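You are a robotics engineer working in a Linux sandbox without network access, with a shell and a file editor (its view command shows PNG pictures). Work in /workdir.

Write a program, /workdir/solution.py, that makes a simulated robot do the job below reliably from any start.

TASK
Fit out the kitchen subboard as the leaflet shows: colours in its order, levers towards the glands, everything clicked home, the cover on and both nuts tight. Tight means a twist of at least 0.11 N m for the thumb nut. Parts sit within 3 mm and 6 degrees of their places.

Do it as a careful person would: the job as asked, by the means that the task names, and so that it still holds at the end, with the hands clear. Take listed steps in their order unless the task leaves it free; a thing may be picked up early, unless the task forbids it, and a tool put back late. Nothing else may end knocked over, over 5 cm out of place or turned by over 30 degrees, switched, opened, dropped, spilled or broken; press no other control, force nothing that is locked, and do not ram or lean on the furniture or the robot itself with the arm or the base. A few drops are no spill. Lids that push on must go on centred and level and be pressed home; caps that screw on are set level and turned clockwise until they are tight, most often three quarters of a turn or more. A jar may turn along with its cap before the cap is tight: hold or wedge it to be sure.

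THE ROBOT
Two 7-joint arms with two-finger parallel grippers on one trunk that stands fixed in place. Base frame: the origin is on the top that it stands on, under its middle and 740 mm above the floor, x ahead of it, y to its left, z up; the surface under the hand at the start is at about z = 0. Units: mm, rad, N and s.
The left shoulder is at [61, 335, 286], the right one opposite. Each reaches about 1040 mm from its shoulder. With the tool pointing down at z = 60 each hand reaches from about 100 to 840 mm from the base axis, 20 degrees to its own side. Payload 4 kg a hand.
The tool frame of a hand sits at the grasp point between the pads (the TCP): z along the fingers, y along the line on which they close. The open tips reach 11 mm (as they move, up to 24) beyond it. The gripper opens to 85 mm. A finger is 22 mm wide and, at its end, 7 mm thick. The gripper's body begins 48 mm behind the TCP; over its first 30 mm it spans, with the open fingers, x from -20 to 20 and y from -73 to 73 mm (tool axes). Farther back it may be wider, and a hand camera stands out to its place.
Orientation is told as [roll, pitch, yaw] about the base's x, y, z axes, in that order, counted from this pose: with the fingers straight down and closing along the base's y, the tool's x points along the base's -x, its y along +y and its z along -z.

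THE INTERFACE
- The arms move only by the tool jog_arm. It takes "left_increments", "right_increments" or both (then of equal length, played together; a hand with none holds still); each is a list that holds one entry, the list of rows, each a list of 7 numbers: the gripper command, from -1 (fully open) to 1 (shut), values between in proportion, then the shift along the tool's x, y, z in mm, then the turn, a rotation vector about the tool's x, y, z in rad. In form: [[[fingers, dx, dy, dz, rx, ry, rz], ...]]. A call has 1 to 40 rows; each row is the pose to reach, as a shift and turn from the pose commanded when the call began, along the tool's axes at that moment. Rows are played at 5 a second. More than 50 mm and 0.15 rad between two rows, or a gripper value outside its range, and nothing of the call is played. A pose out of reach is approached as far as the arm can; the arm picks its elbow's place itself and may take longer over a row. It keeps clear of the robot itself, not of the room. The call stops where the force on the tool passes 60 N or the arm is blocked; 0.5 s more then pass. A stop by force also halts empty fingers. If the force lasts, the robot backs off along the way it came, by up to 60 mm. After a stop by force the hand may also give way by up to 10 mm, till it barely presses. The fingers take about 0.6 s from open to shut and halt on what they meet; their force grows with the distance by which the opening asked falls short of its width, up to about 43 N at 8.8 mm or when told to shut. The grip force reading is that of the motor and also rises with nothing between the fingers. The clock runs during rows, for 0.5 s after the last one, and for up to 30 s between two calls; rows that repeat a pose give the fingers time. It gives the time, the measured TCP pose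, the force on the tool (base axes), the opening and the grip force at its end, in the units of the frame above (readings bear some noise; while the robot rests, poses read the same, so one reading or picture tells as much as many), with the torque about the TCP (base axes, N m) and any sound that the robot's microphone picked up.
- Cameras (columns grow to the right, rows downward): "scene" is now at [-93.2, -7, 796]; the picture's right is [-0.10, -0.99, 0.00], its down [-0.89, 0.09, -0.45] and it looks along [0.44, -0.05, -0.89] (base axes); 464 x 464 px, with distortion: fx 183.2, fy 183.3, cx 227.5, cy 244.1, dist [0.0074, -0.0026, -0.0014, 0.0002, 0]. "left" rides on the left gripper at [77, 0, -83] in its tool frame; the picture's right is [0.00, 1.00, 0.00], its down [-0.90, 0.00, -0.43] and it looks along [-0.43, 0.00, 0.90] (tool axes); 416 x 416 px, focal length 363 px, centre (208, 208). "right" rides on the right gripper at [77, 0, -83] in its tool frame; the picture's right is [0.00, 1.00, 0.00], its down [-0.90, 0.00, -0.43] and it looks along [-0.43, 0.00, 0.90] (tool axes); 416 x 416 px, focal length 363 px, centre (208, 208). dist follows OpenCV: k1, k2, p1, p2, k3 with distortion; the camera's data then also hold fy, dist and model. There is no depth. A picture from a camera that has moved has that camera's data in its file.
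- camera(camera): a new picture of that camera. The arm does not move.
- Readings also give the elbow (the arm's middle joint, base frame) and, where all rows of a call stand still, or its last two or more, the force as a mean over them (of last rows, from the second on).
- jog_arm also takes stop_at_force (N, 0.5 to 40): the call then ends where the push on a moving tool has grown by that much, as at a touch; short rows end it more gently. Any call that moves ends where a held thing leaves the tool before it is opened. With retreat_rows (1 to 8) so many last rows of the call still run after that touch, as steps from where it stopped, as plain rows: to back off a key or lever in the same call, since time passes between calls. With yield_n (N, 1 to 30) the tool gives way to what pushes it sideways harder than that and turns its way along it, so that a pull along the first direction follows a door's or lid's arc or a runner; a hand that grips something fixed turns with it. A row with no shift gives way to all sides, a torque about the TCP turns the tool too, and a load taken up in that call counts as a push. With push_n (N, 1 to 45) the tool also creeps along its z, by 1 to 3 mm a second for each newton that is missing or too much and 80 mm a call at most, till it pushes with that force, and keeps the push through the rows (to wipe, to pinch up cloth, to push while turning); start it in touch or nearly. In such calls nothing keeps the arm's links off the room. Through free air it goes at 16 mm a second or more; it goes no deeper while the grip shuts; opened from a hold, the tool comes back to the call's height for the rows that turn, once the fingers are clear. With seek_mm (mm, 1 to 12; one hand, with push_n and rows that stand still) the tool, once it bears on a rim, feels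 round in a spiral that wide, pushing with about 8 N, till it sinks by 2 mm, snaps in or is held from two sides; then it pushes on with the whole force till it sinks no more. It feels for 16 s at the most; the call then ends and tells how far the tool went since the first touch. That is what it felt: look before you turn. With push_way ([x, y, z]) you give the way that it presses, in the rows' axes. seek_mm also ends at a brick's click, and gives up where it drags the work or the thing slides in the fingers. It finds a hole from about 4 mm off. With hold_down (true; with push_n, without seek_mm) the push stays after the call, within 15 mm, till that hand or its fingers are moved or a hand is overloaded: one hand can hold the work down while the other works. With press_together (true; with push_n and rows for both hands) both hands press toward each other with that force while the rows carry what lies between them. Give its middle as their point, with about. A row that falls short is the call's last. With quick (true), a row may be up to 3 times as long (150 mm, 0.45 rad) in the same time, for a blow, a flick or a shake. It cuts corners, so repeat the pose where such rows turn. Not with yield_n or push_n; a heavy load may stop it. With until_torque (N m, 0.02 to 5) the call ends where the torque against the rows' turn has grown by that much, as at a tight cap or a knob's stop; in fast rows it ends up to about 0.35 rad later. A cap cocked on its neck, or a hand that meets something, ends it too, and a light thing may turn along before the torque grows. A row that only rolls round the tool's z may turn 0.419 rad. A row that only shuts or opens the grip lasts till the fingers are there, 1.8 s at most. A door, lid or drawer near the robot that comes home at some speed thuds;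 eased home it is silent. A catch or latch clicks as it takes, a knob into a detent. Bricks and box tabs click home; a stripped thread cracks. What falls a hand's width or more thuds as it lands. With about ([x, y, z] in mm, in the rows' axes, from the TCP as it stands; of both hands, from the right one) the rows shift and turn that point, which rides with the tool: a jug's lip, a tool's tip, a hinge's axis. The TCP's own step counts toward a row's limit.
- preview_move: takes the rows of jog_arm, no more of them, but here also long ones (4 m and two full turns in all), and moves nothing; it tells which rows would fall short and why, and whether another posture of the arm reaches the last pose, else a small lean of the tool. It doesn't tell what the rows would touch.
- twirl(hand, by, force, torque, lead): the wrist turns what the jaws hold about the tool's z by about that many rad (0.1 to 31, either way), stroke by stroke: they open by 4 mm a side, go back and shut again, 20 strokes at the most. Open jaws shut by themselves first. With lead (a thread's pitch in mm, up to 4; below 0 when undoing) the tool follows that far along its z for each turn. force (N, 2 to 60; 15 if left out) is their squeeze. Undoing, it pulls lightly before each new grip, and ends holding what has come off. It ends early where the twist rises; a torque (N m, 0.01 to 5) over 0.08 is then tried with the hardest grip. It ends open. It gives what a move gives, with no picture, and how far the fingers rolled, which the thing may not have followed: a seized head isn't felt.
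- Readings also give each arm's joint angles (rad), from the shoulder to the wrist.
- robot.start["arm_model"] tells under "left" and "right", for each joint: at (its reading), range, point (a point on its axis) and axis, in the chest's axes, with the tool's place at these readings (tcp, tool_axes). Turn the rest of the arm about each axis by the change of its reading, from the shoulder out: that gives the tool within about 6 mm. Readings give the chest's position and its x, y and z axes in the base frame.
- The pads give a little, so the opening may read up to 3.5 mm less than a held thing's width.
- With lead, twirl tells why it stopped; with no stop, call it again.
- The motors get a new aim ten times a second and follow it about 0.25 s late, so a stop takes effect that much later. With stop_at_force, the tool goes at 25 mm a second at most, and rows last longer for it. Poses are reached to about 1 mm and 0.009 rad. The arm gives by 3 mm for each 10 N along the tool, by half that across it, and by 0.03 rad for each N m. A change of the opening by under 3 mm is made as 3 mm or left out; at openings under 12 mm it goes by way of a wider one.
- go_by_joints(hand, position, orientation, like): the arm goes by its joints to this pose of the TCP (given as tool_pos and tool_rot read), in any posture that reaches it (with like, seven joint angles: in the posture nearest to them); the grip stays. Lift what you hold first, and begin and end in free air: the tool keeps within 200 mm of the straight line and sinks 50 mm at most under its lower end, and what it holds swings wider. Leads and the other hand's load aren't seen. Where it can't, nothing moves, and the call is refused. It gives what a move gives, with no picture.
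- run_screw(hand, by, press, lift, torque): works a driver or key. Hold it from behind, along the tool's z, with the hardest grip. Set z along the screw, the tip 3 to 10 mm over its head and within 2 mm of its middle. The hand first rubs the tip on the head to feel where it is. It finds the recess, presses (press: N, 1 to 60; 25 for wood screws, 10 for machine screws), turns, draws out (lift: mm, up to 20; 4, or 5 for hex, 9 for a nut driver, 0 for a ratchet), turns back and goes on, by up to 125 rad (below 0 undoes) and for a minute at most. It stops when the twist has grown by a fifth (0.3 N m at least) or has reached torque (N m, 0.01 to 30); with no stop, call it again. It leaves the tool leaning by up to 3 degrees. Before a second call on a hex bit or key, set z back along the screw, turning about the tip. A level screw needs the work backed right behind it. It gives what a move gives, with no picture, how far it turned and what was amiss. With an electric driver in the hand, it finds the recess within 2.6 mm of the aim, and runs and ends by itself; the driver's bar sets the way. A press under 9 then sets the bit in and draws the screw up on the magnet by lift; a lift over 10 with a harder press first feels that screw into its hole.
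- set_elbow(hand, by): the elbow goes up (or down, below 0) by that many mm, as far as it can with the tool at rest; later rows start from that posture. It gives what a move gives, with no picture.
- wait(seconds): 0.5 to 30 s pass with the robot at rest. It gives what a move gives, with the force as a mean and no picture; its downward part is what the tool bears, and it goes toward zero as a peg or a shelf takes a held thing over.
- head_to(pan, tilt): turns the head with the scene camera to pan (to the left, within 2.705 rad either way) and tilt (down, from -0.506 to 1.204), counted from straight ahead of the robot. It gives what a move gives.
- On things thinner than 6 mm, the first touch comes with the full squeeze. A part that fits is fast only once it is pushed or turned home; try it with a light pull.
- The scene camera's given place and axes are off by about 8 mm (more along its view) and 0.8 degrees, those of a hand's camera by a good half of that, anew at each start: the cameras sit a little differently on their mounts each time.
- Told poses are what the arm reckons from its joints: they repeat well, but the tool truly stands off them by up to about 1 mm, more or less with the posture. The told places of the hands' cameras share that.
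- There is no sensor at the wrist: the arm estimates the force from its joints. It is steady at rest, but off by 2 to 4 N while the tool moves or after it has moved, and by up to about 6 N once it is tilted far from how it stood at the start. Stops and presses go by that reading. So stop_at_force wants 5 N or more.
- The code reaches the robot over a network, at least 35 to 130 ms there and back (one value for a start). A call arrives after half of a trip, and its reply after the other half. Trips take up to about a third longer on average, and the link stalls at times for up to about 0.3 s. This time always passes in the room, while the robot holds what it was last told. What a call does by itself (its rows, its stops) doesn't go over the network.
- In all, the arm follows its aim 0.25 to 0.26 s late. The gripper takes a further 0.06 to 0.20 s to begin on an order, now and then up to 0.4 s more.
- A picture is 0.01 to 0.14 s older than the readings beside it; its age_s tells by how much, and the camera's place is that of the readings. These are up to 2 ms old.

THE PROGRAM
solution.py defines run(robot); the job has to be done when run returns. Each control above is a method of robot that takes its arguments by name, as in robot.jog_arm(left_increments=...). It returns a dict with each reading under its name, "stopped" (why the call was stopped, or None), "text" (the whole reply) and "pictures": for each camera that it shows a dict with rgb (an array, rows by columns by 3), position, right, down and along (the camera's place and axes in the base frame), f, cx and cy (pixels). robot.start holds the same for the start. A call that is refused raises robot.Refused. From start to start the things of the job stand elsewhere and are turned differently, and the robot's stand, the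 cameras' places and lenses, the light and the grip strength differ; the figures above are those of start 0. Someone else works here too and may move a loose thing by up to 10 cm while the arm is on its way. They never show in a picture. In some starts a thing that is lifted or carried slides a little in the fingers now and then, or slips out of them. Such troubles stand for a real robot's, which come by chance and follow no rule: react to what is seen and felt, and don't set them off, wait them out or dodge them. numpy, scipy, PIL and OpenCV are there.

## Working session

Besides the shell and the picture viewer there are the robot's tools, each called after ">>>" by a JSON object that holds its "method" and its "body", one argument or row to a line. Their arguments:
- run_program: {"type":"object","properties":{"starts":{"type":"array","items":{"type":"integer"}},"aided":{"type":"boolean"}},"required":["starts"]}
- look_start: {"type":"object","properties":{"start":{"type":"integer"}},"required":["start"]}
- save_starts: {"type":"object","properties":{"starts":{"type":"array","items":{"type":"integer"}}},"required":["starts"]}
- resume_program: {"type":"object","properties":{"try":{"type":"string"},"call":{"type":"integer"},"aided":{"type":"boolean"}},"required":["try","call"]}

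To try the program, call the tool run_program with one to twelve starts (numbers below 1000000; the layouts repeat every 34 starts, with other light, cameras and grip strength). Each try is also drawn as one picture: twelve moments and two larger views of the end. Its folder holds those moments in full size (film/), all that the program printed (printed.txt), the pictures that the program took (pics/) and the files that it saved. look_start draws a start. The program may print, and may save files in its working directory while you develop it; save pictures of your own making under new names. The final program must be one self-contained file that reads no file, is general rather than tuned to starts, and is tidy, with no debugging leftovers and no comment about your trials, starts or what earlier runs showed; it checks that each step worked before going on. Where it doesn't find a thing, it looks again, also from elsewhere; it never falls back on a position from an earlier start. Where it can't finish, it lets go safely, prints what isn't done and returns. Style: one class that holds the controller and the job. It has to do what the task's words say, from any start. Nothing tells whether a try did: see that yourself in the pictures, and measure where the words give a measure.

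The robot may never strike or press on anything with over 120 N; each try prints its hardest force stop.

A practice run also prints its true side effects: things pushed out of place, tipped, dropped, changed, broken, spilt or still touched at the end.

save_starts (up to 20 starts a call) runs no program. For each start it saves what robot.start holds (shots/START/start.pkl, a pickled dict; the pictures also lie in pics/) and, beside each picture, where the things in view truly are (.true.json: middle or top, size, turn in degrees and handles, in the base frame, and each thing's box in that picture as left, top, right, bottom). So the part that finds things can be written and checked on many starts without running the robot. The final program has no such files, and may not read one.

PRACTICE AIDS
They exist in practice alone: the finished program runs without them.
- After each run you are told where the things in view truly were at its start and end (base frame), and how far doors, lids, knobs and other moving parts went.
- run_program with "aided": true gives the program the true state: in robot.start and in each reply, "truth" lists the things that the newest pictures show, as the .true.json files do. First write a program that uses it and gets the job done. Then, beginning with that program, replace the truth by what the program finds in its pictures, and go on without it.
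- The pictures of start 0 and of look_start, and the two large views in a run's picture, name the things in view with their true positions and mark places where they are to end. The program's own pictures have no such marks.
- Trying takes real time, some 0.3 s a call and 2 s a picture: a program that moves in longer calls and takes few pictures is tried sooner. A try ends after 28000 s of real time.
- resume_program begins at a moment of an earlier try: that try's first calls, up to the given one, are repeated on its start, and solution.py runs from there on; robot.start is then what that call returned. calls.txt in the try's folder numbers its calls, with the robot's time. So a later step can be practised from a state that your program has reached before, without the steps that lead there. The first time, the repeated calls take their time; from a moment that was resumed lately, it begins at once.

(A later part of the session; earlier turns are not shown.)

```bash
cd /workdir; sed -n 1,480p dev/src/50_job.py
```

```text
# ------------------------------------------------------------------------------------------- job

MOST_VIEWS = 20
NUT_TORQUE = 0.3
# What ends an attempt: a check that fails, or a reckoning that has nothing to go on.
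TROUBLES = (RuntimeError, ValueError, IndexError)


def require(condition, trouble):
    """Ends the attempt at hand unless something holds."""
    if not condition:
        raise RuntimeError(trouble)


def name_of(thing):
    return COLOUR_NAMES[thing.tint] + thing.shape.name


def bodies_of(things):
    return [placed(thing.pose, thing.shape.body) for thing in things]


def is_sure(thing):
    return thing.inspected or thing.score > 0.42


class Fitter:
    """The controller and the job."""

    def __init__(self, robot):
        self.robot = robot
        self.reading = dict(robot.start)
        chest = pose(self.reading["chest position"])
        chest[:3, :3] = np.transpose(self.reading["chest axes"])
        self.arms = [Record(hand=hand, chain=chain_of(self.reading["arm_model"][hand], chest), aim=self.tool(hand),
                            mount=None, opening=WIDEST_OPENING, held=None, exit=[], parked=False, setbacks=[])
                     for hand in SHOULDERS]
        self.enclosure = self.leaflet = self.cells = self.outlooks = None
        self.steps = leaflet_steps()
        self.seated, self.loose, self.last_seen, self.last_slip = [], [], [], []
        self.empty_places, self.spots_tried, self.click_heights = [], [], []
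        self.catches, self.random = 0, np.random.default_rng(0)

    # ---- readings and short moves

    def call(self, control, **arguments):
        try:
            reply = getattr(self.robot, control)(**arguments)
        except self.robot.Refused as refusal:
            raise RuntimeError(f"the robot refused {control}") from refusal
        self.reading.update(reply)
        sounds = reply.get("heard") or ""
        self.catches += sounds.count("snap") - sounds.count("pop")
        return reply

    def tool(self, hand):
        """The measured pose of a hand."""
        tool = pose(self.reading[hand + "_tool_pos"])
        tool[:3, :3] = Rotation.from_euler("xyz", self.reading[hand + "_tool_rot"]).as_matrix()
        return tool @ TOOL_DOWN

    def width(self, arm):
        """The measured opening of a hand."""
        return min(self.reading[arm.hand + "_gripper_width"], WIDEST_OPENING)

    def check_load(self, arm):
        """Ends the attempt if what a hand held has slipped out or toppled in the fingers."""
        if not (held := arm.held):
            return
        if self.reading["stopped"] if held.rough else self.width(arm) < held.width - 5:
            self.call("wait", seconds=1)  # the fingers may still be shutting
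        if self.width(arm) < 4:
            self.last_slip = [self.tool(arm.hand)[:3, 3]]
            self.last_seen += self.last_slip
            arm.held = None
            raise RuntimeError(f"the {name_of(held)} slipped out")
        if not held.rough and self.width(arm) < held.width - 5:
            held.rough = True
            raise RuntimeError(f"the {name_of(held)} has toppled in the fingers")

    def follow(self, arm, poses, rest=1, **options):
        """Moves a hand straight through poses. Returns whether it got to the last one without a stop."""
        rows = [row for leg in zip([arm.aim] + poses, poses) for row in between(*leg, 30)] + poses[-1:] * rest
        steps = [inverse(arm.aim) @ row for row in rows[:40]]
        grip = 1 - 2 * arm.opening / WIDEST_OPENING
        increments = [[grip, *step[:3, 3].tolist(), *turn_of(step).tolist()] for step in steps]
        stopped = self.call("jog_arm", **{arm.hand + "_increments": [increments]}, **options)["stopped"]
        arm.aim, arm.parked = self.tool(arm.hand), False
        distance, angle = apart(poses[-1], arm.aim)
        if not stopped and distance < 1.8 and angle < 0.016:
            error = inverse(poses[-1]) @ arm.aim
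            arm.aim = poses[-1] @ pose(0.3 * error[:3, 3], 0.3 * turn_of(error))
        self.check_load(arm)
        return not stopped and distance < 4 and angle < 0.04

    def set_opening(self, arm, opening):
        if opening != arm.opening:
            arm.opening = min(opening, WIDEST_OPENING)
            self.follow(arm, [arm.aim])

    def creep(self, arm, poses):
        """Moves a hand through poses near other things, and ends the attempt where it is held up."""
        arrived = self.follow(arm, poses, stop_at_force=10)
        if not arrived and math.dist(arm.aim[:3, 3], poses[-1][:3, 3]) > 3:
            arm.setbacks.append(poses[-1])
            raise RuntimeError("the hand was held up on its way")

    def withdraw(self, arm):
        """Takes a hand back up from among the things on the table."""
        higher = [tool for tool in arm.exit if tool[2, 3] > arm.aim[2, 3] + 1]
        if higher:
            self.follow(arm, higher)
        arm.exit = []

    def settle(self, arm, frame):
        """Brings what a hand holds to a pose as exactly as the arm can."""
        goal, corners = frame @ inverse(arm.held.pose), arm.held.shape.outline
        for _ in range(2):
            arm.aim = self.tool(arm.hand)
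            errors = moved(arm.aim @ arm.held.pose, corners) - moved(frame, corners)
            if abs(errors[:, :2]).max() < 0.6:
                return
            self.follow(arm, [goal], stop_at_force=10)

    def new_clicks(self):
        """How many more catches were heard to shut than the seated parts have."""
        return self.catches - sum(part.step.force == CLICK_FORCE for part in self.seated)

    def press(self, arm, step, seat):
        """Presses a load down, harder and harder as long as it stands in line. Returns whether it went home."""
        highest = step.early + (np.median(self.click_heights) if self.click_heights else 1)
        for force in [*range(15, step.force, 10), step.force]:
            self.follow(arm, [arm.aim], rest=8, push_n=force, push_way=(-arm.aim[2, :3]).tolist())
            in_line = self.height_over(arm, seat) < highest
            if self.new_clicks() > 0 or not in_line:
                break
            if force == CLICK_FORCE:
                self.follow(arm, [pose(-depth * Z) @ arm.aim for depth in (1, 2, 3)], rest=4)
        for _ in range(4):
            left = self.reading[arm.hand + "_wrist_force"][2]
            if left > 6:
                self.follow(arm, [pose(0.27 * left * Z) @ arm.aim])
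        if self.new_clicks() > 0:
            self.click_heights.append(self.height_over(arm, seat))
        return self.new_clicks() > 0 if step.force == CLICK_FORCE else in_line

    # ---- the room

    def body(self, things):
        """The robot's trunk, the enclosure with what is in it, the leaflet and some loose things."""
        return joined([TRUNK] + bodies_of([self.enclosure, self.leaflet] + self.seated + things))

    def others(self, thing):
        return [other for other in self.loose if other is not thing]

    def scene(self, loose, slack=0.0, round_leaflet=8.0):
        """All that a hand must keep clear of, grown by margins, with points along its edges."""
        things = [(thing, 1.2 - slack) for thing in [self.enclosure] + self.seated]
        things += [(self.leaflet, round_leaflet - slack)] + [(thing, 3 - slack) for thing in loose]
        bodies = [grown(placed(thing.pose, thing.shape.body), margin) for thing, margin in things]
        bodies += [grown(TRUNK, 7 - slack), grown(TABLE_TOP, 1 - slack), grown(placed(self.enclosure.pose, WALLS), 20)]
        return Record(body=joined(bodies), bare=self.body(loose), rail=self.enclosure.pose[:3, 0],
                      around={arm.hand: self.around(arm) for arm in self.arms},
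                      points=np.vstack([moved(thing.pose, thing.shape.outline) for thing, _ in things]),
                      margins=np.concatenate([np.full(len(thing.shape.outline), margin) for thing, margin in things]))

    def arm_now(self, arm, whole=True):
        """An arm as it stands, with its whole hand or only the fingers."""
        hand = hand_model(round(self.width(arm)))
        return arm_body(arm.hand, self.reading[arm.hand + "_elbow"], self.tool(arm.hand),
                        hand.body if whole else hand.fingers)

    def around(self, arm):
        """What stands in an arm's way high over the table: the tall things, and the other arm where it waits."""
        other = next(other for other in self.arms if other is not arm)
        home = self.home(other)
        elbow = postures(other.hand, home[None])[2][-1, 0]
        return Record(tall=self.tall_things(), rival=arm_body(other.hand, elbow, home, hand_model(85).body))

    def home(self, arm):
        """Where a hand waits: folded away to its own side, as far as the walls allow."""
        goals = [drawn_in(arm.hand, MIRROR[arm.hand] * angle, radius=280 if angle > 0.8 else 210)
                 for angle in np.radians(np.arange(-25, 96, 10))]
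        walls = placed(self.enclosure.pose, WALLS)
        room = [gaps(walls, moved(goal, hand_model(85).sparse)).min() > 20 for goal in goals[1:]]
        return goals[(room + [False]).index(False)]

    def tall_things(self):
        things = [self.leaflet] + [thing for thing in self.loose if thing.stray]
        return joined([TRUNK, placed(self.enclosure.pose, WALLS)] + bodies_of(things))

    def on_free_table(self, points):
        """Which points lie over the table, beside the enclosure and the leaflet."""
        x, y, _ = moved(inverse(self.enclosure.pose), points).T
        across, back, _ = moved(inverse(self.leaflet.pose), points).T
        inside = (TABLE_X[0] < x) & (x < TABLE_X[1]) & (TABLE_Y[0] < y) & (y < TABLE_Y[1] - 10)
        return inside & ((abs(x) > 140) | (abs(y) > 90)) & ((abs(across) > 210) | (back < 0) | (back > 193))

    # ---- long moves

    def leeway(self, arm, angles, world):
        """How much room an arm and its load have to spare at some joint angles."""
        shoulder, elbow, wrist, tool = limbs(arm.chain, angles)
        points = hand_model(round(arm.held.width if arm.held else arm.opening)).sparse
        if arm.held:
            points = np.vstack([points, moved(arm.held.pose, arm.held.shape.outline)])
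        points = moved(tool, points)
        upper_arm, forearm = np.linspace(shoulder, elbow, 10), np.linspace(elbow, wrist, 8)
        to_own_arm = np.linalg.norm(points[::4, None] - upper_arm[:7], axis=2).min()
        to_links = gaps(world, np.vstack([upper_arm[5:], forearm]), 90).min()
        return min(points[:, 2].min() - TRAVEL_HEIGHT, gaps(world, points).min() - 15, to_links - 58, to_own_arm - 75)

    def waypoints(self, arm, goal, start, end, extra):
        """Postures that may help an arm from one to another: raised, drawn in, and some taken at random."""
        tools = [pose(lift * Z) @ tool for tool in (arm.aim, goal) for lift in (50, 120, 220)]
        for share, lift in itertools.product((1 / 3, 1 / 2, 2 / 3), (5, 30)):
            tool = limbs(arm.chain, start + share * (end - start))[3]
            tools.append(pose((arm.aim + share * (goal - arm.aim) - tool)[2, 3] * Z + lift * Z) @ tool)
        ends = [bearing_of(arm.hand, tool) for tool in (arm.aim, goal)]
        for bearing, yaw in ends + [np.mean(ends, 0)]:
            tools += [drawn_in(arm.hand, bearing, yaw + turn, *place) for turn in (-1.5, 0, 1.5, 3)
                      for place in ((190, 300), (290, 340), (330, 170), (480, 200), (430, 380))]
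        for share in self.random.uniform(-0.4, 1.4, extra).clip(0, 1):
            change = self.random.normal((0, -0.25, 0, 0, 0, 0, 0), (0.25, 0.25, 0, 0.3, 0.3, 0.3, 0.3))
            tools.append(limbs(arm.chain, start + share * (end - start) + change)[3])
        angles, ease, _ = postures(arm.hand, np.array(tools))
        return angles[ease > 0]

    def route(self, arm, goal, extra=0):
        """Joint angles that lead an arm to a pose, with nothing in the way from each to the next."""
        world = joined([self.tall_things()] + [self.arm_now(other) for other in self.arms if other is not arm])
        start, end = np.array(self.reading[arm.hand + "_joint angles"]), postures(arm.hand, goal[None])[0][0]
        least = min(self.leeway(arm, start, world), self.leeway(arm, end, world), 0) - 3
        nodes = np.array([start, end] + [row for row in self.waypoints(arm, goal, start, end, extra)
                                         if self.leeway(arm, row, world) > least])
        changes = abs(nodes[:, None] - nodes)
        levels = np.array([limbs(arm.chain, row)[3][2, 3] for row in nodes]) * bool(arm.held)
        costs = changes.max(2) + 0.15 * changes.sum(2) + 0.3 + abs(levels[:, None] - levels) / 150

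        @lru_cache(None)
        def is_clear(first, second):
            rows = np.linspace(nodes[first], nodes[second], math.ceil(changes[first, second].max() / 0.06) + 1)
            return all(self.leeway(arm, row, world) > least for row in rows)

        while (onward := dijkstra(costs, indices=1, return_predecessors=True)[1])[0] >= 0:
            path = [0]
            while path[-1] != 1:
                path.append(onward[path[-1]])
            blocked = next((leg for leg in zip(path, path[1:]) if not is_clear(*leg)), None)
            if not blocked:
                return nodes[path]
            costs[blocked] = costs[blocked[::-1]] = np.inf
        if not extra:
            return self.route(arm, goal, 120)
        arm.setbacks.append(goal)
        raise RuntimeError("no clear way for the arm was found")

    def reach(self, arm, angles, tool=None, splits=3):
        """Moves an arm to some joint angles; in halves if the robot won't go there in one sweep."""
        tool = limbs(arm.chain, angles)[3] if tool is None else tool
        orientation = Rotation.from_matrix((tool @ TOOL_DOWN)[:3, :3]).as_euler("xyz")
        try:
            self.call("go_by_joints", hand=arm.hand, position=tool[:3, 3].tolist(),
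                      orientation=orientation.tolist(), like=angles.tolist())
        except RuntimeError:
            half_way = (angles + self.reading[arm.hand + "_joint angles"]) / 2
            return splits and self.reach(arm, half_way, None, splits - 1) and self.reach(arm, angles, tool, splits - 1)
        arm.aim, arm.parked = self.tool(arm.hand), False
        self.check_load(arm)
        distance, angle = apart(tool, arm.aim)
        return distance < 5 and angle < 0.05

    def swing(self, arm, goal):
        """Takes a hand through free air to a pose, by its joints."""
        route, stations = self.route(arm, goal), []
        for first, second in zip(route, route[1:]):
            count = max(1, math.ceil(max(abs(second - first)[:2].max(), abs(second - first)[4] / 1.5) / 1.2))
            stations += list(np.linspace(first, second, count + 1)[1:])
        if not (all(self.reach(arm, angles) for angles in stations[:-1]) and self.reach(arm, stations[-1], goal)):
            arm.setbacks.append(goal)
            raise RuntimeError("the arm didn't get where it should")

    def travel(self, arm, goal):
        """Takes a hand to a pose, with the other arm out of the way."""
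        for other in self.arms:
            if other is not arm:
                self.park(other)
        self.swing(arm, goal)

    def park(self, arm):
        if not arm.parked:
            self.swing(arm, self.home(arm))
            arm.parked = True

    def seconds_to(self, arm, angles):
        """About how long an arm takes to get to each of some postures."""
        changes = abs(angles - self.reading[arm.hand + "_joint angles"]).max(1)
        return 6 + changes / 0.35 + 15 * arm.parked

    # ---- looking

    def picture(self, arm):
        """A view from a hand's camera."""
        view = view_of(self.call("camera", camera=arm.hand)["pictures"][arm.hand])
        view.tool = self.tool(arm.hand)
        if arm.mount is None:
            arm.mount = inverse(view.tool) @ view.camera
            arm.lens = Record(focal=view.focal, centre=view.centre, size=view.size)
        view.camera, view.lens = view.tool @ arm.mount, arm.lens
        view.colours = np.float32(view.rgb) @ OPPONENTS.T
        arms = [self.arm_now(other, whole=other is not arm) for other in self.arms]
        view.robot = depth_map(view, joined([TRUNK] + arms), 3)
        return view

    def viewpoints(self, arm, points, distances, slants, turns):
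        """Tool poses from which a hand's camera has one of some points in the middle of its picture."""
        tools, around = [], self.around(arm)
        for point, distance, slant, turn in itertools.product(points, distances, slants, range(turns)):
            tool = turned(Z, turn * math.tau / turns) @ turned(Y, 0.4445 - slant) @ TOOL_DOWN
            camera = tool @ NOMINAL_MOUNT
            tools.append(pose(point - distance * camera[:3, 2] - camera[:3, 3]) @ tool)
        tools = np.array(tools)
        tools = tools[(postures(arm.hand, tools)[1] > 10) & roomy(arm.hand, tools, around)]
        hands = ((tool, moved(tool, hand_model(85).sparse)) for tool in tools)
        return [tool for tool, hand in hands if hand[:, 2].min() > HOVER_HEIGHT and gaps(around.tall, hand).min() > 25]

    def look_from(self, arm, tool):
        """A view from a tool pose; None if the arm can't get there."""
        try:
            self.set_opening(arm, WIDEST_OPENING)
            self.travel(arm, tool)
        except RuntimeError:
            return None
        return self.picture(arm)

    def find_enclosure(self):
        """Finds the enclosure and the leaflet with the head camera."""
        view = view_of(self.call("camera", camera="scene")["pictures"]["scene"])
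        found = spot_enclosure(view)
        choices = [(*spot_leaflet(view, way), way) for way in (found, found @ turned(Z, math.pi))]
        _, leaflet, enclosure = max(choices, key=lambda choice: choice[0])
        self.enclosure, self.leaflet = Record(shape=ENCLOSURE, pose=enclosure), Record(shape=LEAFLET, pose=leaflet)

    def calibrate(self, arm):
        """Finds a hand camera's true mount, its colour cast and the enclosure's pose from views that differ much."""
        middle = moved(self.enclosure.pose, 20 * Z)
        tools = np.array(self.viewpoints(arm, [middle], (270, 370), (-0.25, 0, 0.25, 0.45, 0.7), 16))
        cameras = tools @ NOMINAL_MOUNT
        tools = tools[cast(self.tall_things(), cameras[:, :3, 3], cameras[:, :3, 2], 25)[0] > 380]
        traits = np.c_[tools[:, :3, 0], 1.6 * tools[:, :3, 2], tools[:, 2, 3] / 200]
        chosen, views = [tools[:, 2, 2].argmin()], []
        for count in (7, 11, 16):
            while len(chosen) < count:
                chosen.append(np.linalg.norm(traits[:, None] - traits[chosen], axis=2).min(1).argmax())
            left = list(tools[chosen[len(views):]])
            while left:
                nearest = self.seconds_to(arm, postures(arm.hand, np.array(left))[0]).argmin()
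                views.append(self.look_from(arm, left.pop(nearest)))
            usable = [view for view in views if view]
            first = calibrated(usable, arm.mount, self.enclosure.pose)
            if second := first and calibrated(usable, *first):
                arm.mount, self.enclosure.pose = second
                tones = [table_tones(view, self.enclosure.pose, self.body([])) for view in usable]
                arm.lens.table_tone = np.median(np.vstack(tones), 0)
                return usable
        raise RuntimeError(f"the {arm.hand} camera didn't find the enclosure")

    def first_views(self):
        """Finds the enclosure with the head camera, turned elsewhere if need be, and then with the hands' cameras."""
        for arm in self.arms:
            goal = drawn_in(arm.hand, *bearing_of(arm.hand, arm.aim), height=380)
            self.follow(arm, [pose((380 - arm.aim[2, 3]) * Z) @ arm.aim, goal])
        for pan in (0.3, -0.3, 0):
            try:
                self.find_enclosure()
                return [view for arm in self.arms for view in self.calibrate(arm)]
            except TROUBLES as trouble:
                self.note(trouble)
            for arm in self.arms:
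                self.park(arm)
            self.call("head_to", pan=pan, tilt=1.05)
        raise RuntimeError("the enclosure wasn't found")

    def survey(self):
        """Finds the enclosure, the leaflet and the parts."""
        views = self.first_views()
        near = [view for view in views if in_sight(view, moved(self.leaflet.pose, LEAFLET.outline)).mean() > 0.12]
        if near:
            shifts, turns = np.arange(-24, 25, 2), np.radians(np.arange(-4, 4.1, 0.5))
            frame = best_nearby(near, LEAFLET, self.leaflet.pose, shifts, turns)
            self.leaflet.pose = fitted(near, LEAFLET, frame, (6, 4, 2))
        cells = moved(self.enclosure.pose, grid(np.arange(-660, 661, 40), np.arange(-380, 441, 40), [15]))
        self.cells = cells[self.on_free_table(cells)]
        self.outlooks = [self.outlooks_of(arm) for arm in self.arms]
        for count in range(len(views)):
            self.take_stock(views[:count + 1])
        self.explore(40, views, [])

    def covered(self, view, world):
        """Which cells of the table a view shows well."""
        rays = view.camera[:3, 3] - self.cells
        steep = rays[:, 2] > 0.72 * np.linalg.norm(rays, axis=1)
        seen = steep & within(view, projected(view, self.cells), 25)
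        seen[seen] = in_sight(view, self.cells[seen], world)
        return seen

    def outlooks_of(self, arm):
        """Poses from which a hand may look over the table, and the cells that each shows."""
        points = moved(self.enclosure.pose, grid(np.linspace(-560, 560, 9), np.linspace(-300, 340, 6), [0]))
        tools = np.array(self.viewpoints(arm, points, (330, 440), (0.05, 0.3, 0.55), 6))
        angles, world, cells = postures(arm.hand, tools)[0], grown(self.tall_things(), 6), []
        for tool, row in zip(tools, angles):
            shoulder, elbow, wrist, _ = limbs(arm.chain, row)
            own = [beam(shoulder, elbow, 60), beam(elbow, wrist, 55), placed(tool, hand_model(85).fingers)]
            view = Record(camera=tool @ arm.mount, robot=NO_ROBOT, **vars(arm.lens))
            cells.append(self.covered(view, joined([world] + own)))
        return Record(arm=arm, tools=tools, angles=angles, cells=np.array(cells, np.float32))

    def take_stock(self, views, doubted=None):
        """Brings the map of loose things up to date with the last of some views.

        A thing that isn't found again stays, unless the bare table shows in its place or it lies where a
        doubted one did.
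        """
        view, fixed = views[-1], self.body([])
        prepare(view, self.enclosure.pose)
        expected, kept = [], []
        for thing in self.loose:
            weak = not thing.stray and (doubted is not None and overlap(thing, doubted) or is_gone(view, thing, fixed))
            if weak or not thing.stray and in_sight(view, moved(thing.pose, thing.shape.outline), fixed).mean() > 0.7:
                expected.append((thing, weak))
            else:
                kept.append(thing)
        found = sightings(views, self.body(kept), self.on_free_table, [thing for thing, _ in expected])
        for thing, weak in expected:
            again = [other for other in found if overlap(other, thing)]
            for other in again:
                if other.shape is thing.shape:
                    other.tint, other.inspected = other.tint or thing.tint, thing.inspected
                    other.score = max(other.score, thing.score)
            if not again and weak:
                self.last_seen.append(middle_of(thing))
            elif not again:
                kept.append(thing)
        self.loose = kept + found

    def candidates(self, step):
        """The loose things that may serve for a step, the surest first."""
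        things = [thing for thing in self.loose if thing.shape is step.shape and thing.tint == step.tint]
        return sorted(things, key=lambda thing: -thing.score)

    def missing(self):
        """The steps for which no part is known."""
        names = [name_of(step) for step in self.steps]
        known = [name_of(thing) for thing in self.loose if is_sure(thing)]
        return [step for k, step in enumerate(self.steps) if known.count(names[k]) < names[:k + 1].count(names[k])]

    def forget(self, thing):
        """Takes a thing off the map, so that it is looked for anew."""
        self.loose = self.others(thing)
        self.last_seen.append(middle_of(thing))

    def explore(self, most_views, views, places):
        """Looks over the table till all parts are known, first near some places. Adds to the views so far."""
        distances = np.linalg.norm(self.cells - self.enclosure.pose[:3, 3], axis=1)
        chances = 0.1 + np.exp(-(distances / 600) ** 4)
        for place in places:
            chances += 40 * np.exp(-(np.linalg.norm((self.cells - place)[:, :2], axis=1) / 110) ** 2)
        for view in views:
            chances[self.covered(view, self.body([]))] *= 0.25
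        appeal = [np.ones(len(outlook.tools)) for outlook in self.outlooks]
        for _ in range(most_views):
            if not (missing := self.missing()):
                break
            unsure = [thing for thing in self.loose for step in missing
                      if thing.shape is step.shape and not thing.inspected
                      and (thing.tint is None if step.tint != thing.tint else not is_sure(thing))]
            if unsure:
                self.inspect(max(unsure, key=lambda thing: thing.score))
                continue
```

```bash
cd /workdir; sed -n 480,970p dev/src/50_job.py
```

```text
                continue
            merits = [weights * (outlook.cells @ chances) / self.seconds_to(outlook.arm, outlook.angles)
                      for outlook, weights in zip(self.outlooks, appeal)]
            side = int(np.argmax([merit.max() for merit in merits]))
            outlook, tool = self.outlooks[side], self.outlooks[side].tools[merits[side].argmax()]
            appeal[side] *= 1 - np.exp(-((outlook.tools - tool)[:, :3] ** 2 @ (2, 2, 2, 1e-4)).sum(1))
            if view := self.look_from(outlook.arm, tool):
                views[:] = views[-MOST_VIEWS:] + [view]
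                self.take_stock(views)
                chances[self.covered(view, self.body([]))] *= 0.25

    def close_views(self, middle, loose, arms, count, distances=(220, 290, 380)):
        """Arms and tool poses for looking at a point past some things, each from another side."""
        world = self.body(loose)
        choices = [(arm, tool) for arm in arms
                   for tool in self.viewpoints(arm, [middle], distances, (-0.2, 0.1, 0.3, 0.5, 0.7), 10)]
        cameras = np.array([tool @ arm.mount for arm, tool in choices]).reshape(-1, 4, 4)
        ranges, rays = np.linalg.norm(cameras[:, :3, 3] - middle, axis=1), cameras[:, :3, 2]
        costs = np.array([self.seconds_to(arm, postures(arm.hand, tool[None])[0])[0] for arm, tool in choices])
        costs += ranges / 6 + 60 * rays[:, 2] + 200 * (cast(world, cameras[:, :3, 3], rays, 6)[0] < ranges - 20)
        for _ in choices[:count]:
            best = costs.argmin()
            costs += 50 * np.exp(-(np.linalg.norm(rays - rays[best], axis=1) / 0.35) ** 2)
            yield choices[best]

    def look_round(self, middle, loose, count, distances=(220, 290, 380)):
        """Views of a point from several sides, each taken when it is asked for."""
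        choices = self.close_views(middle, loose, self.arms, count, distances)
        return (view for choice in choices if (view := self.look_from(*choice)))

    def inspect(self, thing):
        """Makes sure what a thing is and how it lies. One that hides its colour is taken for a missing one."""
        views = list(self.look_round(middle_of(thing), self.others(thing), 2))
        for count in range(len(views)):
            self.take_stock(views[:count + 1], thing if count == len(views) - 1 else None)
        for other in self.loose:
            if other is thing or overlap(other, thing):
                tints = (step.tint for step in self.missing() if step.shape is other.shape)
                other.tint, other.inspected = other.tint or next(tints, None), True

    def hunt(self, place):
        """Looks closely round a place for missing parts that lie askew, on or in other things.

        Those that are plain to see go on the map. Returns the best guesses for the others.
        """
        inward = (self.enclosure.pose[:3, 3] - place) * (1, 1, 0)
        middle = place * (1, 1, 0) + inward * 70 / max(np.linalg.norm(inward), 140) + 45 * Z
        distances = (400, 470) if any(step.shape is COVER for step in self.missing()) else (280, 350)
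        views, guesses = list(self.look_round(middle, self.loose, 5, distances)), []
        for count in range(len(views)):
            self.take_stock(views[:count + 1])
        self.loose = [thing for thing in self.loose
                      if is_sure(thing) and not is_refuted(views, thing, self.body(self.others(thing)))]
        for step in sorted(self.missing(), key=lambda step: -step.shape.radius)[:3 * (len(views) > 2)]:
            for stray in strays_in(views, middle, step, joined([self.body(self.loose), TABLE_TOP])):
                if stray.inspected or all(math.dist(middle_of(stray), spot) > 20 for spot in self.empty_places):
                    (self.loose if stray.inspected else guesses).append(stray)
                    break
        return [stray for stray in guesses if stray.score > 0.12]

    def search(self):
        """Finds parts that have slipped or been moved: on the open table if they are there, else by hunting."""
        places, views, guesses = [self.enclosure.pose[:3, 3]] + self.last_slip + self.last_seen, [], []
        for turn, count in enumerate((3, 6, 6, 10, 10, 10)):
            self.explore(count, views, self.last_seen or places)
            for stray in sorted(guesses, key=lambda stray: -stray.score) if turn > 1 else ():
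                if name_of(stray) in map(name_of, self.missing()):
                    stray.inspected = True
                    self.loose = [thing for thing in self.loose if is_sure(thing)] + [stray]
            if not self.missing() or turn == 5:
                break
            guesses += self.hunt(places[-1 - turn % len(places)] + self.random.normal(0, 20 * turn, 3))
        self.last_seen = []

    def measure(self, arm):
        """Finds how a hand holds its load; after the first time, by how it looked then. Returns the view."""
        view, held = self.picture(arm), arm.held
        fingers = placed(view.tool, hand_model(round(held.width)).fingers)
        world, frame = joined([grown(fingers, 0.7), self.body(self.loose)]), view.tool @ held.pose
        close = Record(**vars(view) | {"robot": NO_ROBOT})
        if held.looks:
            frame = found_in_fingers(close, held.looks, frame, world)
        else:
            frame = fitted([close], held.shape, frame, (1.5, 1, 0.6), HELD_FAST, world, view.tool[:3, [2, 0, 1]])
            held.looks = photographed(close, held.shape, frame, world)
        held.pose = inverse(view.tool) @ frame
        return view

    def enclosure_in(self, view, things):
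        """The enclosure's pose as a close view shows it, which cancels the arm's own small errors."""
        world = grown(joined(bodies_of(self.seated + things)), 1.5)
        return fitted([view], ENCLOSURE, self.enclosure.pose, (1.5, 1, 0.6), NEARLY_KNOWN, world)

    # ---- planning

    def efforts(self, arm, frames, grasps, tilt_cost):
        """The cost of each grasp of a thing at each of some poses, which all have the same side up."""
        tilts = tilts_over_table(frames[0], grasps)
        usable = np.nonzero(np.isfinite(tilts))[0]
        result = np.full((len(frames), len(tilts)), np.inf)
        if len(usable):
            tools = (frames[:, None] @ grasps.poses[usable]).reshape(-1, 4, 4)
            ease = postures(arm.hand, tools)[1]
            costs = np.where(ease > 0, 8 * np.exp(-abs(ease) / 15), np.inf)
            for tool in arm.setbacks:
                costs += 20 * np.exp(-((tools - tool)[:, :3] ** 2 @ (10, 10, 10, 1e-4)).sum(1))
            result[:, usable] = costs.reshape(len(frames), -1) + tilt_cost * tilts[usable] ** 2
        return result

    def transfer(self, scene, model, thing, arms, grasps, goals, goal_costs, step=None):
        """The best move that takes a thing, or what is in hand already, to one of some poses."""
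        options = []
        for number, arm in enumerate(arms):
            taking = grasps.costs + (self.efforts(arm, thing.pose[None], grasps, 14)[0] if thing else 0)
            usable = np.nonzero(np.isfinite(taking))[0]
            putting = self.efforts(arm, goals, some_of(grasps, usable), 40 if step else 14)
            totals = taking[usable] + goal_costs[:, None] + putting + 2 * arm.parked
            goal, index = np.nonzero(np.isfinite(totals))
            options += zip(totals[goal, index].tolist(), [number] * len(goal), goal.tolist(), usable[index].tolist())

        @lru_cache(None)
        def way(number, goal, index):
            frame, seating = (thing.pose, None) if goal is None else (goals[goal], step)
            return access(arms[number].hand, scene, model, frame, grasps.poses[index], grasps.widths[index], seating)

        @lru_cache(None)
        def cramped(goal, index):
            frame = thing.pose if goal is None else goals[goal]
            return is_cramped(scene, frame @ grasps.poses[index], grasps.widths[index])

        @lru_cache(None)
        def snug(index):
            return is_snug(model, grasps.poses[index], grasps.widths[index])

        moves = []
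        for cost, number, goal, index in sorted(options):
            if len(moves) > 7 or moves and cost > moves[0].cost or way.cache_info().misses > 3000:
                break
            if thing and cramped(None, index) or cramped(goal, index) or not arms[number].held and snug(index):
                continue
            take = way(number, None, index) if thing else None
            if (take or not thing) and (put := way(number, goal, index)):
                moves.append(Record(arm=arms[number], thing=thing, grasp=grasps.poses[index], take=take, put=put,
                                    width=grasps.widths[index], step=step, rough=False,
                                    cost=cost + put.cost + (take.cost if take else 0)))
                moves.sort(key=lambda move: move.cost)
        return moves[0] if moves else None

    def seating(self, step, thing, arms):
        """The best move that takes a thing straight to a step's seat."""
        grasps = GRASPS[step.shape.name]
        usable = tilts_over_table(step.seat, grasps) < (0.06 if step.shape is NUT else MOST_SEATING_TILT)
        if step.shape is NUT:
            usable &= np.linalg.norm(grasps.poses[:, :2, 3], axis=1) < 1.5
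        seats = self.enclosure.pose @ step.seat @ np.array(step.shape.symmetries)
        scene = self.scene(self.others(thing) if thing else [])
        return self.transfer(scene, step.shape, thing, arms, some_of(grasps, usable), seats, np.zeros(len(seats)), step)

    def open_spots(self, model, thing, scene):
        """Places on the table with room for a thing, and costs for those that are tight or awkward."""
        spots = moved(self.enclosure.pose, grid(np.arange(-500, 501, 40), np.arange(-340, 261, 40), [0]))
        spots[:, 2] = RELEASE_HEIGHT
        world = joined([scene.bare, self.tall_things()])
        room = np.min([gaps(world, spots + height * Z, 300) for height in (0, 25, 90)], 0) - model.radius
        spans = np.linalg.norm((spots[:, None] - list(SHOULDERS.values()))[..., :2], axis=2)
        costs = 20 * np.exp(-abs(room) / 25) + (((spans - 460) / 110) ** 2).sum(1)
        costs += np.maximum(240 - spots[:, 0], 0) / 6
        for place in self.spots_tried + ([middle_of(thing)] if thing else []):
            costs += 15 * np.exp(-(np.linalg.norm(spots - place, axis=1) / 100) ** 2)
        return spots[room > 8], costs[room > 8]

    def onward_grasps(self, step, rest):
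        """By which arms and grasps a part goes on from a resting pose: to its seat, or upright."""
        if rest[2, 2] > 0.9:
            moves = [self.seating(step, None, [arm]) for arm in self.arms]
            return [(move.arm, only(move.grasp, move.width, move.cost)) for move in moves if move]
        grasps = GRASPS[step.shape.name]
        tilts = [tilts_over_table(frame, grasps) for frame in (rest, pose(RELEASE_HEIGHT * Z))]
        costs = grasps.costs + 14 * np.square(tilts).sum(0)
        return [(arm, some_of(grasps, [costs.argmin()])) for arm in self.arms if np.isfinite(costs.min())]

    def staging(self, model, thing, arms, grasps, step=None, loose=None):
        """The best move that sets a thing down in the open: upright if it can, and handy for a step."""
        scene = self.scene(self.others(thing) if loose is None else loose)
        spots, spot_costs = self.open_spots(model, thing, scene)
        for up in model.ups if len(spots) else ():
            rests = [turned(Z, k * math.tau / 12) @ resting(model, up) for k in range(12)]
            frames = np.array([pose(spot) @ rest for spot in spots for rest in rests])
            lying, costs = pose(-RELEASE_HEIGHT * Z) @ frames, np.repeat(spot_costs, len(rests))
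            onward = self.onward_grasps(step, rests[0]) if step else []
            options = [grasp.costs[0] + self.efforts(arm, lying, grasp, 14)[:, 0] for arm, grasp in onward]
            costs += np.min(options + [np.full(len(frames), 90)], 0)
            order = np.argsort(costs)
            handy = (k for k in order[:500] if not onward or any(
                np.isfinite(option[k]) and access(arm.hand, scene, model, lying[k], grasp.poses[0], grasp.widths[0])
                for (arm, grasp), option in zip(onward, options)))
            turns = np.array(model.symmetries[::max(model.folds // 2, 1)])[:1 if up[2] else 2]
            for some in list(itertools.islice(handy, 80)), order[:1600:11]:
                goals = (frames[some, None] @ turns).reshape(-1, 4, 4)
                if len(goals) and (move := self.transfer(scene, model, thing, arms, grasps, goals,
                                                         np.repeat(costs[some], len(turns)))):
                    return move
        return None

    def dumping(self, model, frame, thing, arms, grasps):
        """The best move that lowers a thing to the open table just as it hangs, to lie as it will."""
        scene = self.scene(self.others(thing), 0.5, round_leaflet=1.5)
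        spots, costs = self.open_spots(model, thing, scene)
        scene.bare = TRUNK
        free = (k for k in np.argsort(grasps.costs)
                if not (thing and is_cramped(scene, frame @ grasps.poses[k], grasps.widths[k] + 7.5)))
        grasps, best = some_of(grasps, list(itertools.islice(free, 400))), np.argsort(costs)[:10]
        rests = [pose(10 * Z, k * math.tau / 8 * Z) @ resting(model, frame[2, :3]) for k in range(8)]
        goals = np.array([pose(spot) @ rest for spot in spots[best] for rest in rests])
        if len(goals) and (move := self.transfer(scene, model, thing, arms, grasps, goals, np.repeat(costs[best], 8))):
            move.rough = True
            return move
        return None

    def freeing(self, thing, step, depth=2):
        """A move that takes a thing into the open, or else one that takes away what hinders that."""
        model, grasps = thing.shape, GRASPS[thing.shape.name]
        if move := self.staging(model, thing, self.arms, grasps, step):
            return move
        if depth and (move := self.staging(model, thing, self.arms, grasps, loose=[])):
            for other in self.others(thing):
                if not access(move.arm.hand, self.scene([other]), model, thing.pose, move.grasp, move.width):
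                    if clearing := self.freeing(other, None, depth - 1):
                        return clearing
        return None if model is COVER else self.dumping(model, thing.pose, thing, self.arms, rough_grasps(thing))

    def plan(self, step):
        """The next move for a step: to the seat if there is one, else one that prepares for that."""
        things = [thing for thing in self.loose if thing.stray]
        if not things:
            things = self.candidates(step)[:sum(name_of(other) == name_of(step) for other in self.steps)]
            if moves := [move for thing in things if (move := self.seating(step, thing, self.arms))]:
                return min(moves, key=lambda move: move.cost)
        for thing in things:
            if move := self.freeing(thing, step if thing.shape is step.shape else None):
                return move
        self.forget(things[0])
        raise RuntimeError(f"no way to take hold of the {name_of(things[0])} was found")

    # ---- handling

    def approach(self, move):
        """Brings a hand over a thing and looks at it once more. Returns the thing and the access to it."""
        arm, known = move.arm, move.thing
        hover = outlook = move.take.empty[-1]
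        if known.stray:
            self.travel(arm, hover)
            return known, move.take
        ray = middle_of(known) - (hover @ arm.mount)[:3, 3]
        if ray[2] > -0.7 * np.linalg.norm(ray) or ray @ (hover @ arm.mount)[:3, 2] < 0.92 * np.linalg.norm(ray):
            _, outlook = next(self.close_views(middle_of(known), self.others(known), [arm], 1), (arm, hover))
        self.set_opening(arm, WIDEST_OPENING)
        self.travel(arm, outlook)
        self.take_stock([self.picture(arm)], known)
        matches = [(apart(thing.pose @ turn, known.pose), thing, thing.pose @ turn)
                   for thing in self.candidates(known) for turn in known.shape.symmetries]
        matches = [(angle, thing, frame) for (shift, angle), thing, frame in matches if shift < 20 and angle < 0.3]
        require(matches, f"the {name_of(known)} wasn't where it had been")
        _, thing, frame = min(matches, key=lambda match: match[0])
        take = access(arm.hand, self.scene(self.others(thing), 0.7), thing.shape, frame, move.grasp, move.width)
        require(take, f"the {name_of(thing)} couldn't be taken as planned")
        if outlook is not hover:
            self.travel(arm, take.empty[-1])
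        return thing, take

    def pick(self, move):
        """Takes hold of a thing and lifts it."""
        arm, (thing, take) = move.arm, self.approach(move)
        self.set_opening(arm, take.opening)
        arm.exit = take.empty
        try:
            self.creep(arm, take.empty[::-1])
            error = inverse(take.tool) @ self.tool(arm.hand)
            self.set_opening(arm, 0)
            require(self.width(arm) > 5 if move.rough else -4.5 < self.width(arm) - move.width < 2.5,
                    f"the fingers missed the {name_of(thing)}")
        except RuntimeError:
            self.set_opening(arm, take.opening)
            self.forget(thing)
            self.empty_places.append(middle_of(thing))
            arm.setbacks.append(take.tool)
            raise
        grasp = move.grasp @ pose(error[:3, 3] * (1, 0, 1), turn_of(error) * Y)
        arm.held = Record(shape=thing.shape, tint=thing.tint, width=move.width, pose=inverse(grasp), looks=None,
                          rough=move.rough or thing.stray)
        self.loose, arm.exit = self.others(thing), take.loaded
        if not arm.held.rough:
            self.measure(arm)
        self.withdraw(arm)

    def release(self, arm, put):
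        """Lets go of a thing and takes the hand away, at first straight back from where it really is."""
        arm.held, arm.exit = None, put.empty
        self.set_opening(arm, put.opening)
        arm.exit = [arm.aim @ inverse(put.tool) @ put.empty[1], put.empty[-1]]
        self.withdraw(arm)

    def lower(self, arm, frame, beyond):
        """Lowers a load towards a pose till it touches. Returns how far over that pose it then is."""
        self.follow(arm, [pose(-beyond * Z) @ frame @ inverse(arm.held.pose)], stop_at_force=7)
        return self.height_over(arm, frame)

    def height_over(self, arm, frame):
        return (self.tool(arm.hand) @ arm.held.pose - frame)[2, 3]

    def put_down(self, move):
        """Sets what a hand holds down on the table. What it holds only roughly has to be looked for there."""
        arm, held, put, frame = move.arm, move.arm.held, move.put, move.put.frame
        self.spots_tried.append(frame[:3, 3])
        self.travel(arm, put.loaded[-1])
        if not held.rough:
            self.measure(arm)
            scene, grasp = self.scene(self.loose, 1), inverse(held.pose)
            ways = (access(arm.hand, scene, held.shape, pose(lift * Z) @ frame, grasp, held.width)
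                    for lift in (0, 1.5, 3))
            require(put := next(filter(None, ways), None), f"the {name_of(held)} has slid in the fingers")
        arm.exit = put.loaded
        self.creep(arm, put.loaded[::-1])
        if self.lower(arm, frame, 25 if held.rough else 10) > 4 and not held.rough:
            arm.setbacks.append(put.tool)
            raise RuntimeError("something is in the way on the table")
        if held.rough:
            self.last_seen.append(frame[:3, 3])
        else:
            self.loose.append(as_lying(held, pose(-RELEASE_HEIGHT * Z) @ frame))
        self.release(arm, put)

    def line_up(self, arm, step, frame):
        """Measures a load and the enclosure from where the hand is. Returns the access to the seat."""
        view, held = self.measure(arm), arm.held
        enclosure = self.enclosure_in(view, [Record(shape=held.shape, pose=view.tool @ held.pose)])
        put = access(arm.hand, self.scene(self.loose, 1), held.shape, frame, inverse(held.pose), held.width, step)
        require(put, f"the {name_of(held)} has slid in the fingers")
        return put, enclosure @ inverse(self.enclosure.pose) @ frame

    def enter(self, move, offset):
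        """Lines a load up just over its seat, some way off it, and takes it home. Returns the access if it went."""
        arm, step = move.arm, move.step
        put, seat = self.line_up(arm, step, move.put.frame)
        shift = self.enclosure.pose[:3, :3] @ (min(step.aside, 0.4) + offset[0], offset[1], step.entry)
        arm.exit = [pose(step.entry * Z) @ put.tool] + put.loaded[1:]
        self.settle(arm, pose(shift) @ seat)
        self.lower(arm, pose(shift * (1, 1, 0)) @ seat, 2)
        if self.press(arm, step, seat):
            return put
        self.follow(arm, [pose((step.entry - self.height_over(arm, seat)) * Z) @ arm.aim])
        return None

    def insert(self, move):
        """Takes what a hand holds to its seat and home."""
        arm, step, held = move.arm, move.step, move.arm.held
        self.travel(arm, move.put.loaded[-1])
        put, seat = self.line_up(arm, step, move.put.frame)
        arm.exit = put.loaded[1:]
        entry = pose(step.aside * self.enclosure.pose[:3, 0] + step.entry * Z) @ seat @ inverse(held.pose)
        self.creep(arm, [pose((arm.aim - entry)[2, 3] * Z) @ entry, entry])
        tries = (self.enter(move, offset) for offset in ((0, 0), (0, 0), (0.8, 1), (0.8, -1), (-1, 0), (1.6, 0)))
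        put = next(filter(None, tries), None)
        held.rough = not put
        require(put, f"the {name_of(step)} didn't go in")
        done = step.shape is not NUT or self.tighten(arm, put.tool)
        self.release(arm, put)
        part = Record(shape=step.shape, tint=step.tint, pose=move.put.frame, step=step)
        self.set_opening(arm, WIDEST_OPENING)
        if not (done and self.verified(part, [self.picture(arm)])):
            self.last_seen.append(middle_of(part))
            raise RuntimeError(f"the {name_of(step)} isn't in its place")
        self.seated.append(part)
        self.steps.pop(0)

    def verified(self, part, views):
        """Whether some views, or else closer ones from other sides, show a part in its seat."""
        world = joined(bodies_of([self.enclosure] + [other for other in self.seated if other is not part]))
        for view in itertools.chain(views, self.look_round(middle_of(part), self.loose, 4)):
            prepare(view, self.enclosure.pose)
            if sits_right([view], part, world):
                return True
        return False

    def tighten(self, arm, tool):
        """Turns a nut down on its stud, with the hand as high as at a pose. Returns whether it proved tight."""
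        arm.held = None
        for _ in range(9):
            reply = self.call("twirl", hand=arm.hand, by=31, force=15, torque=NUT_TORQUE, lead=1.0)
            arm.aim, arm.opening = self.tool(arm.hand), self.width(arm)
            if self.width(arm) < 20:
                break
            if "twist" in (reply["stopped"] or "") and reply["fingers rolled"] < 1:
                return True
            self.follow(arm, [pose((tool - arm.aim)[2, 3] * Z) @ arm.aim], stop_at_force=10)
        return False

    def let_go(self, arm):
        """Lowers a load till it touches whatever is under it, and lets go."""
        start, opening = arm.aim, arm.held.width + 8
        self.last_seen.append(start[:3, 3])
        arm.held = None
        self.follow(arm, [pose(-start[2, 3] * Z) @ start], stop_at_force=7)
        self.set_opening(arm, opening)
        self.follow(arm, [start])

    def recover(self):
        """Gets the hands back up and empty after an attempt has failed."""
        for arm in self.arms:
            for _ in range(4):
                try:
                    self.withdraw(arm)
                    if held := arm.held:
                        grasp = only(inverse(held.pose), held.width)
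                        step = self.steps[0] if self.steps[0].shape is held.shape else None
                        move = (self.staging(held.shape, None, [arm], grasp, step)
                                or self.dumping(held.shape, arm.aim @ held.pose, None, [arm], grasp))
                        require(move, "no room to set a part down was found")
                        held.rough |= move.rough
                        self.put_down(move)
                except TROUBLES as trouble:
                    self.note(trouble)
            if arm.held:
                self.let_go(arm)

    # ---- the job

    def recheck(self, parts):
        """Looks at seated parts again, and takes up anew the steps of those that have come out."""
        views = list(self.look_round(np.mean([middle_of(part) for part in parts], 0), self.loose, 1))
        for part in parts[::-1]:
            if not self.verified(part, views):
                self.seated = [other for other in self.seated if other is not part]
                self.steps.insert(0, part.step)
                self.last_seen.append(middle_of(part))

    def attempt(self, step):
        """Makes one move for a step."""
        move = self.plan(step)
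        self.pick(move)
        self.catches -= self.new_clicks()
        if move.step:
            self.insert(move)
        else:
            self.put_down(move)

    def fit(self, step):
        """Works at a step till it is done."""
        searches, self.spots_tried = 0, []
        for _ in range(20):
            try:
                if self.last_seen or any(other is step for other in self.missing()):
                    self.search()
                searches += not self.candidates(step)
                require(self.candidates(step), f"no {name_of(step)} was found")
                self.attempt(step)
            except TROUBLES as trouble:
                self.note(trouble)
                self.recover()
            if not self.steps or self.steps[0] is not step:
                return
            require(searches < 2, f"no {name_of(step)} was found")
        raise RuntimeError(f"the {name_of(step)} couldn't be fitted")

    def note(self, trouble):
        print(f"Trying again: {trouble}.")

    def run(self):
        try:
            self.survey()
            while self.steps:
                if self.new_clicks() < 0 and self.steps[0].shape is not NUT:
                    self.recheck(self.seated[-3:])
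                if self.steps[0].shape is COVER:
                    self.recheck([part for part in self.seated if part.shape is GLAND])
                self.fit(self.steps[0])
        except TROUBLES as trouble:
            print(f"Stopped: {trouble}. Not done: {', '.join(map(name_of, self.steps))}.")
        for arm in self.arms if self.enclosure else ():
            with suppress(*TROUBLES):
                self.park(arm)


def run(robot):
    Fitter(robot).run()
```

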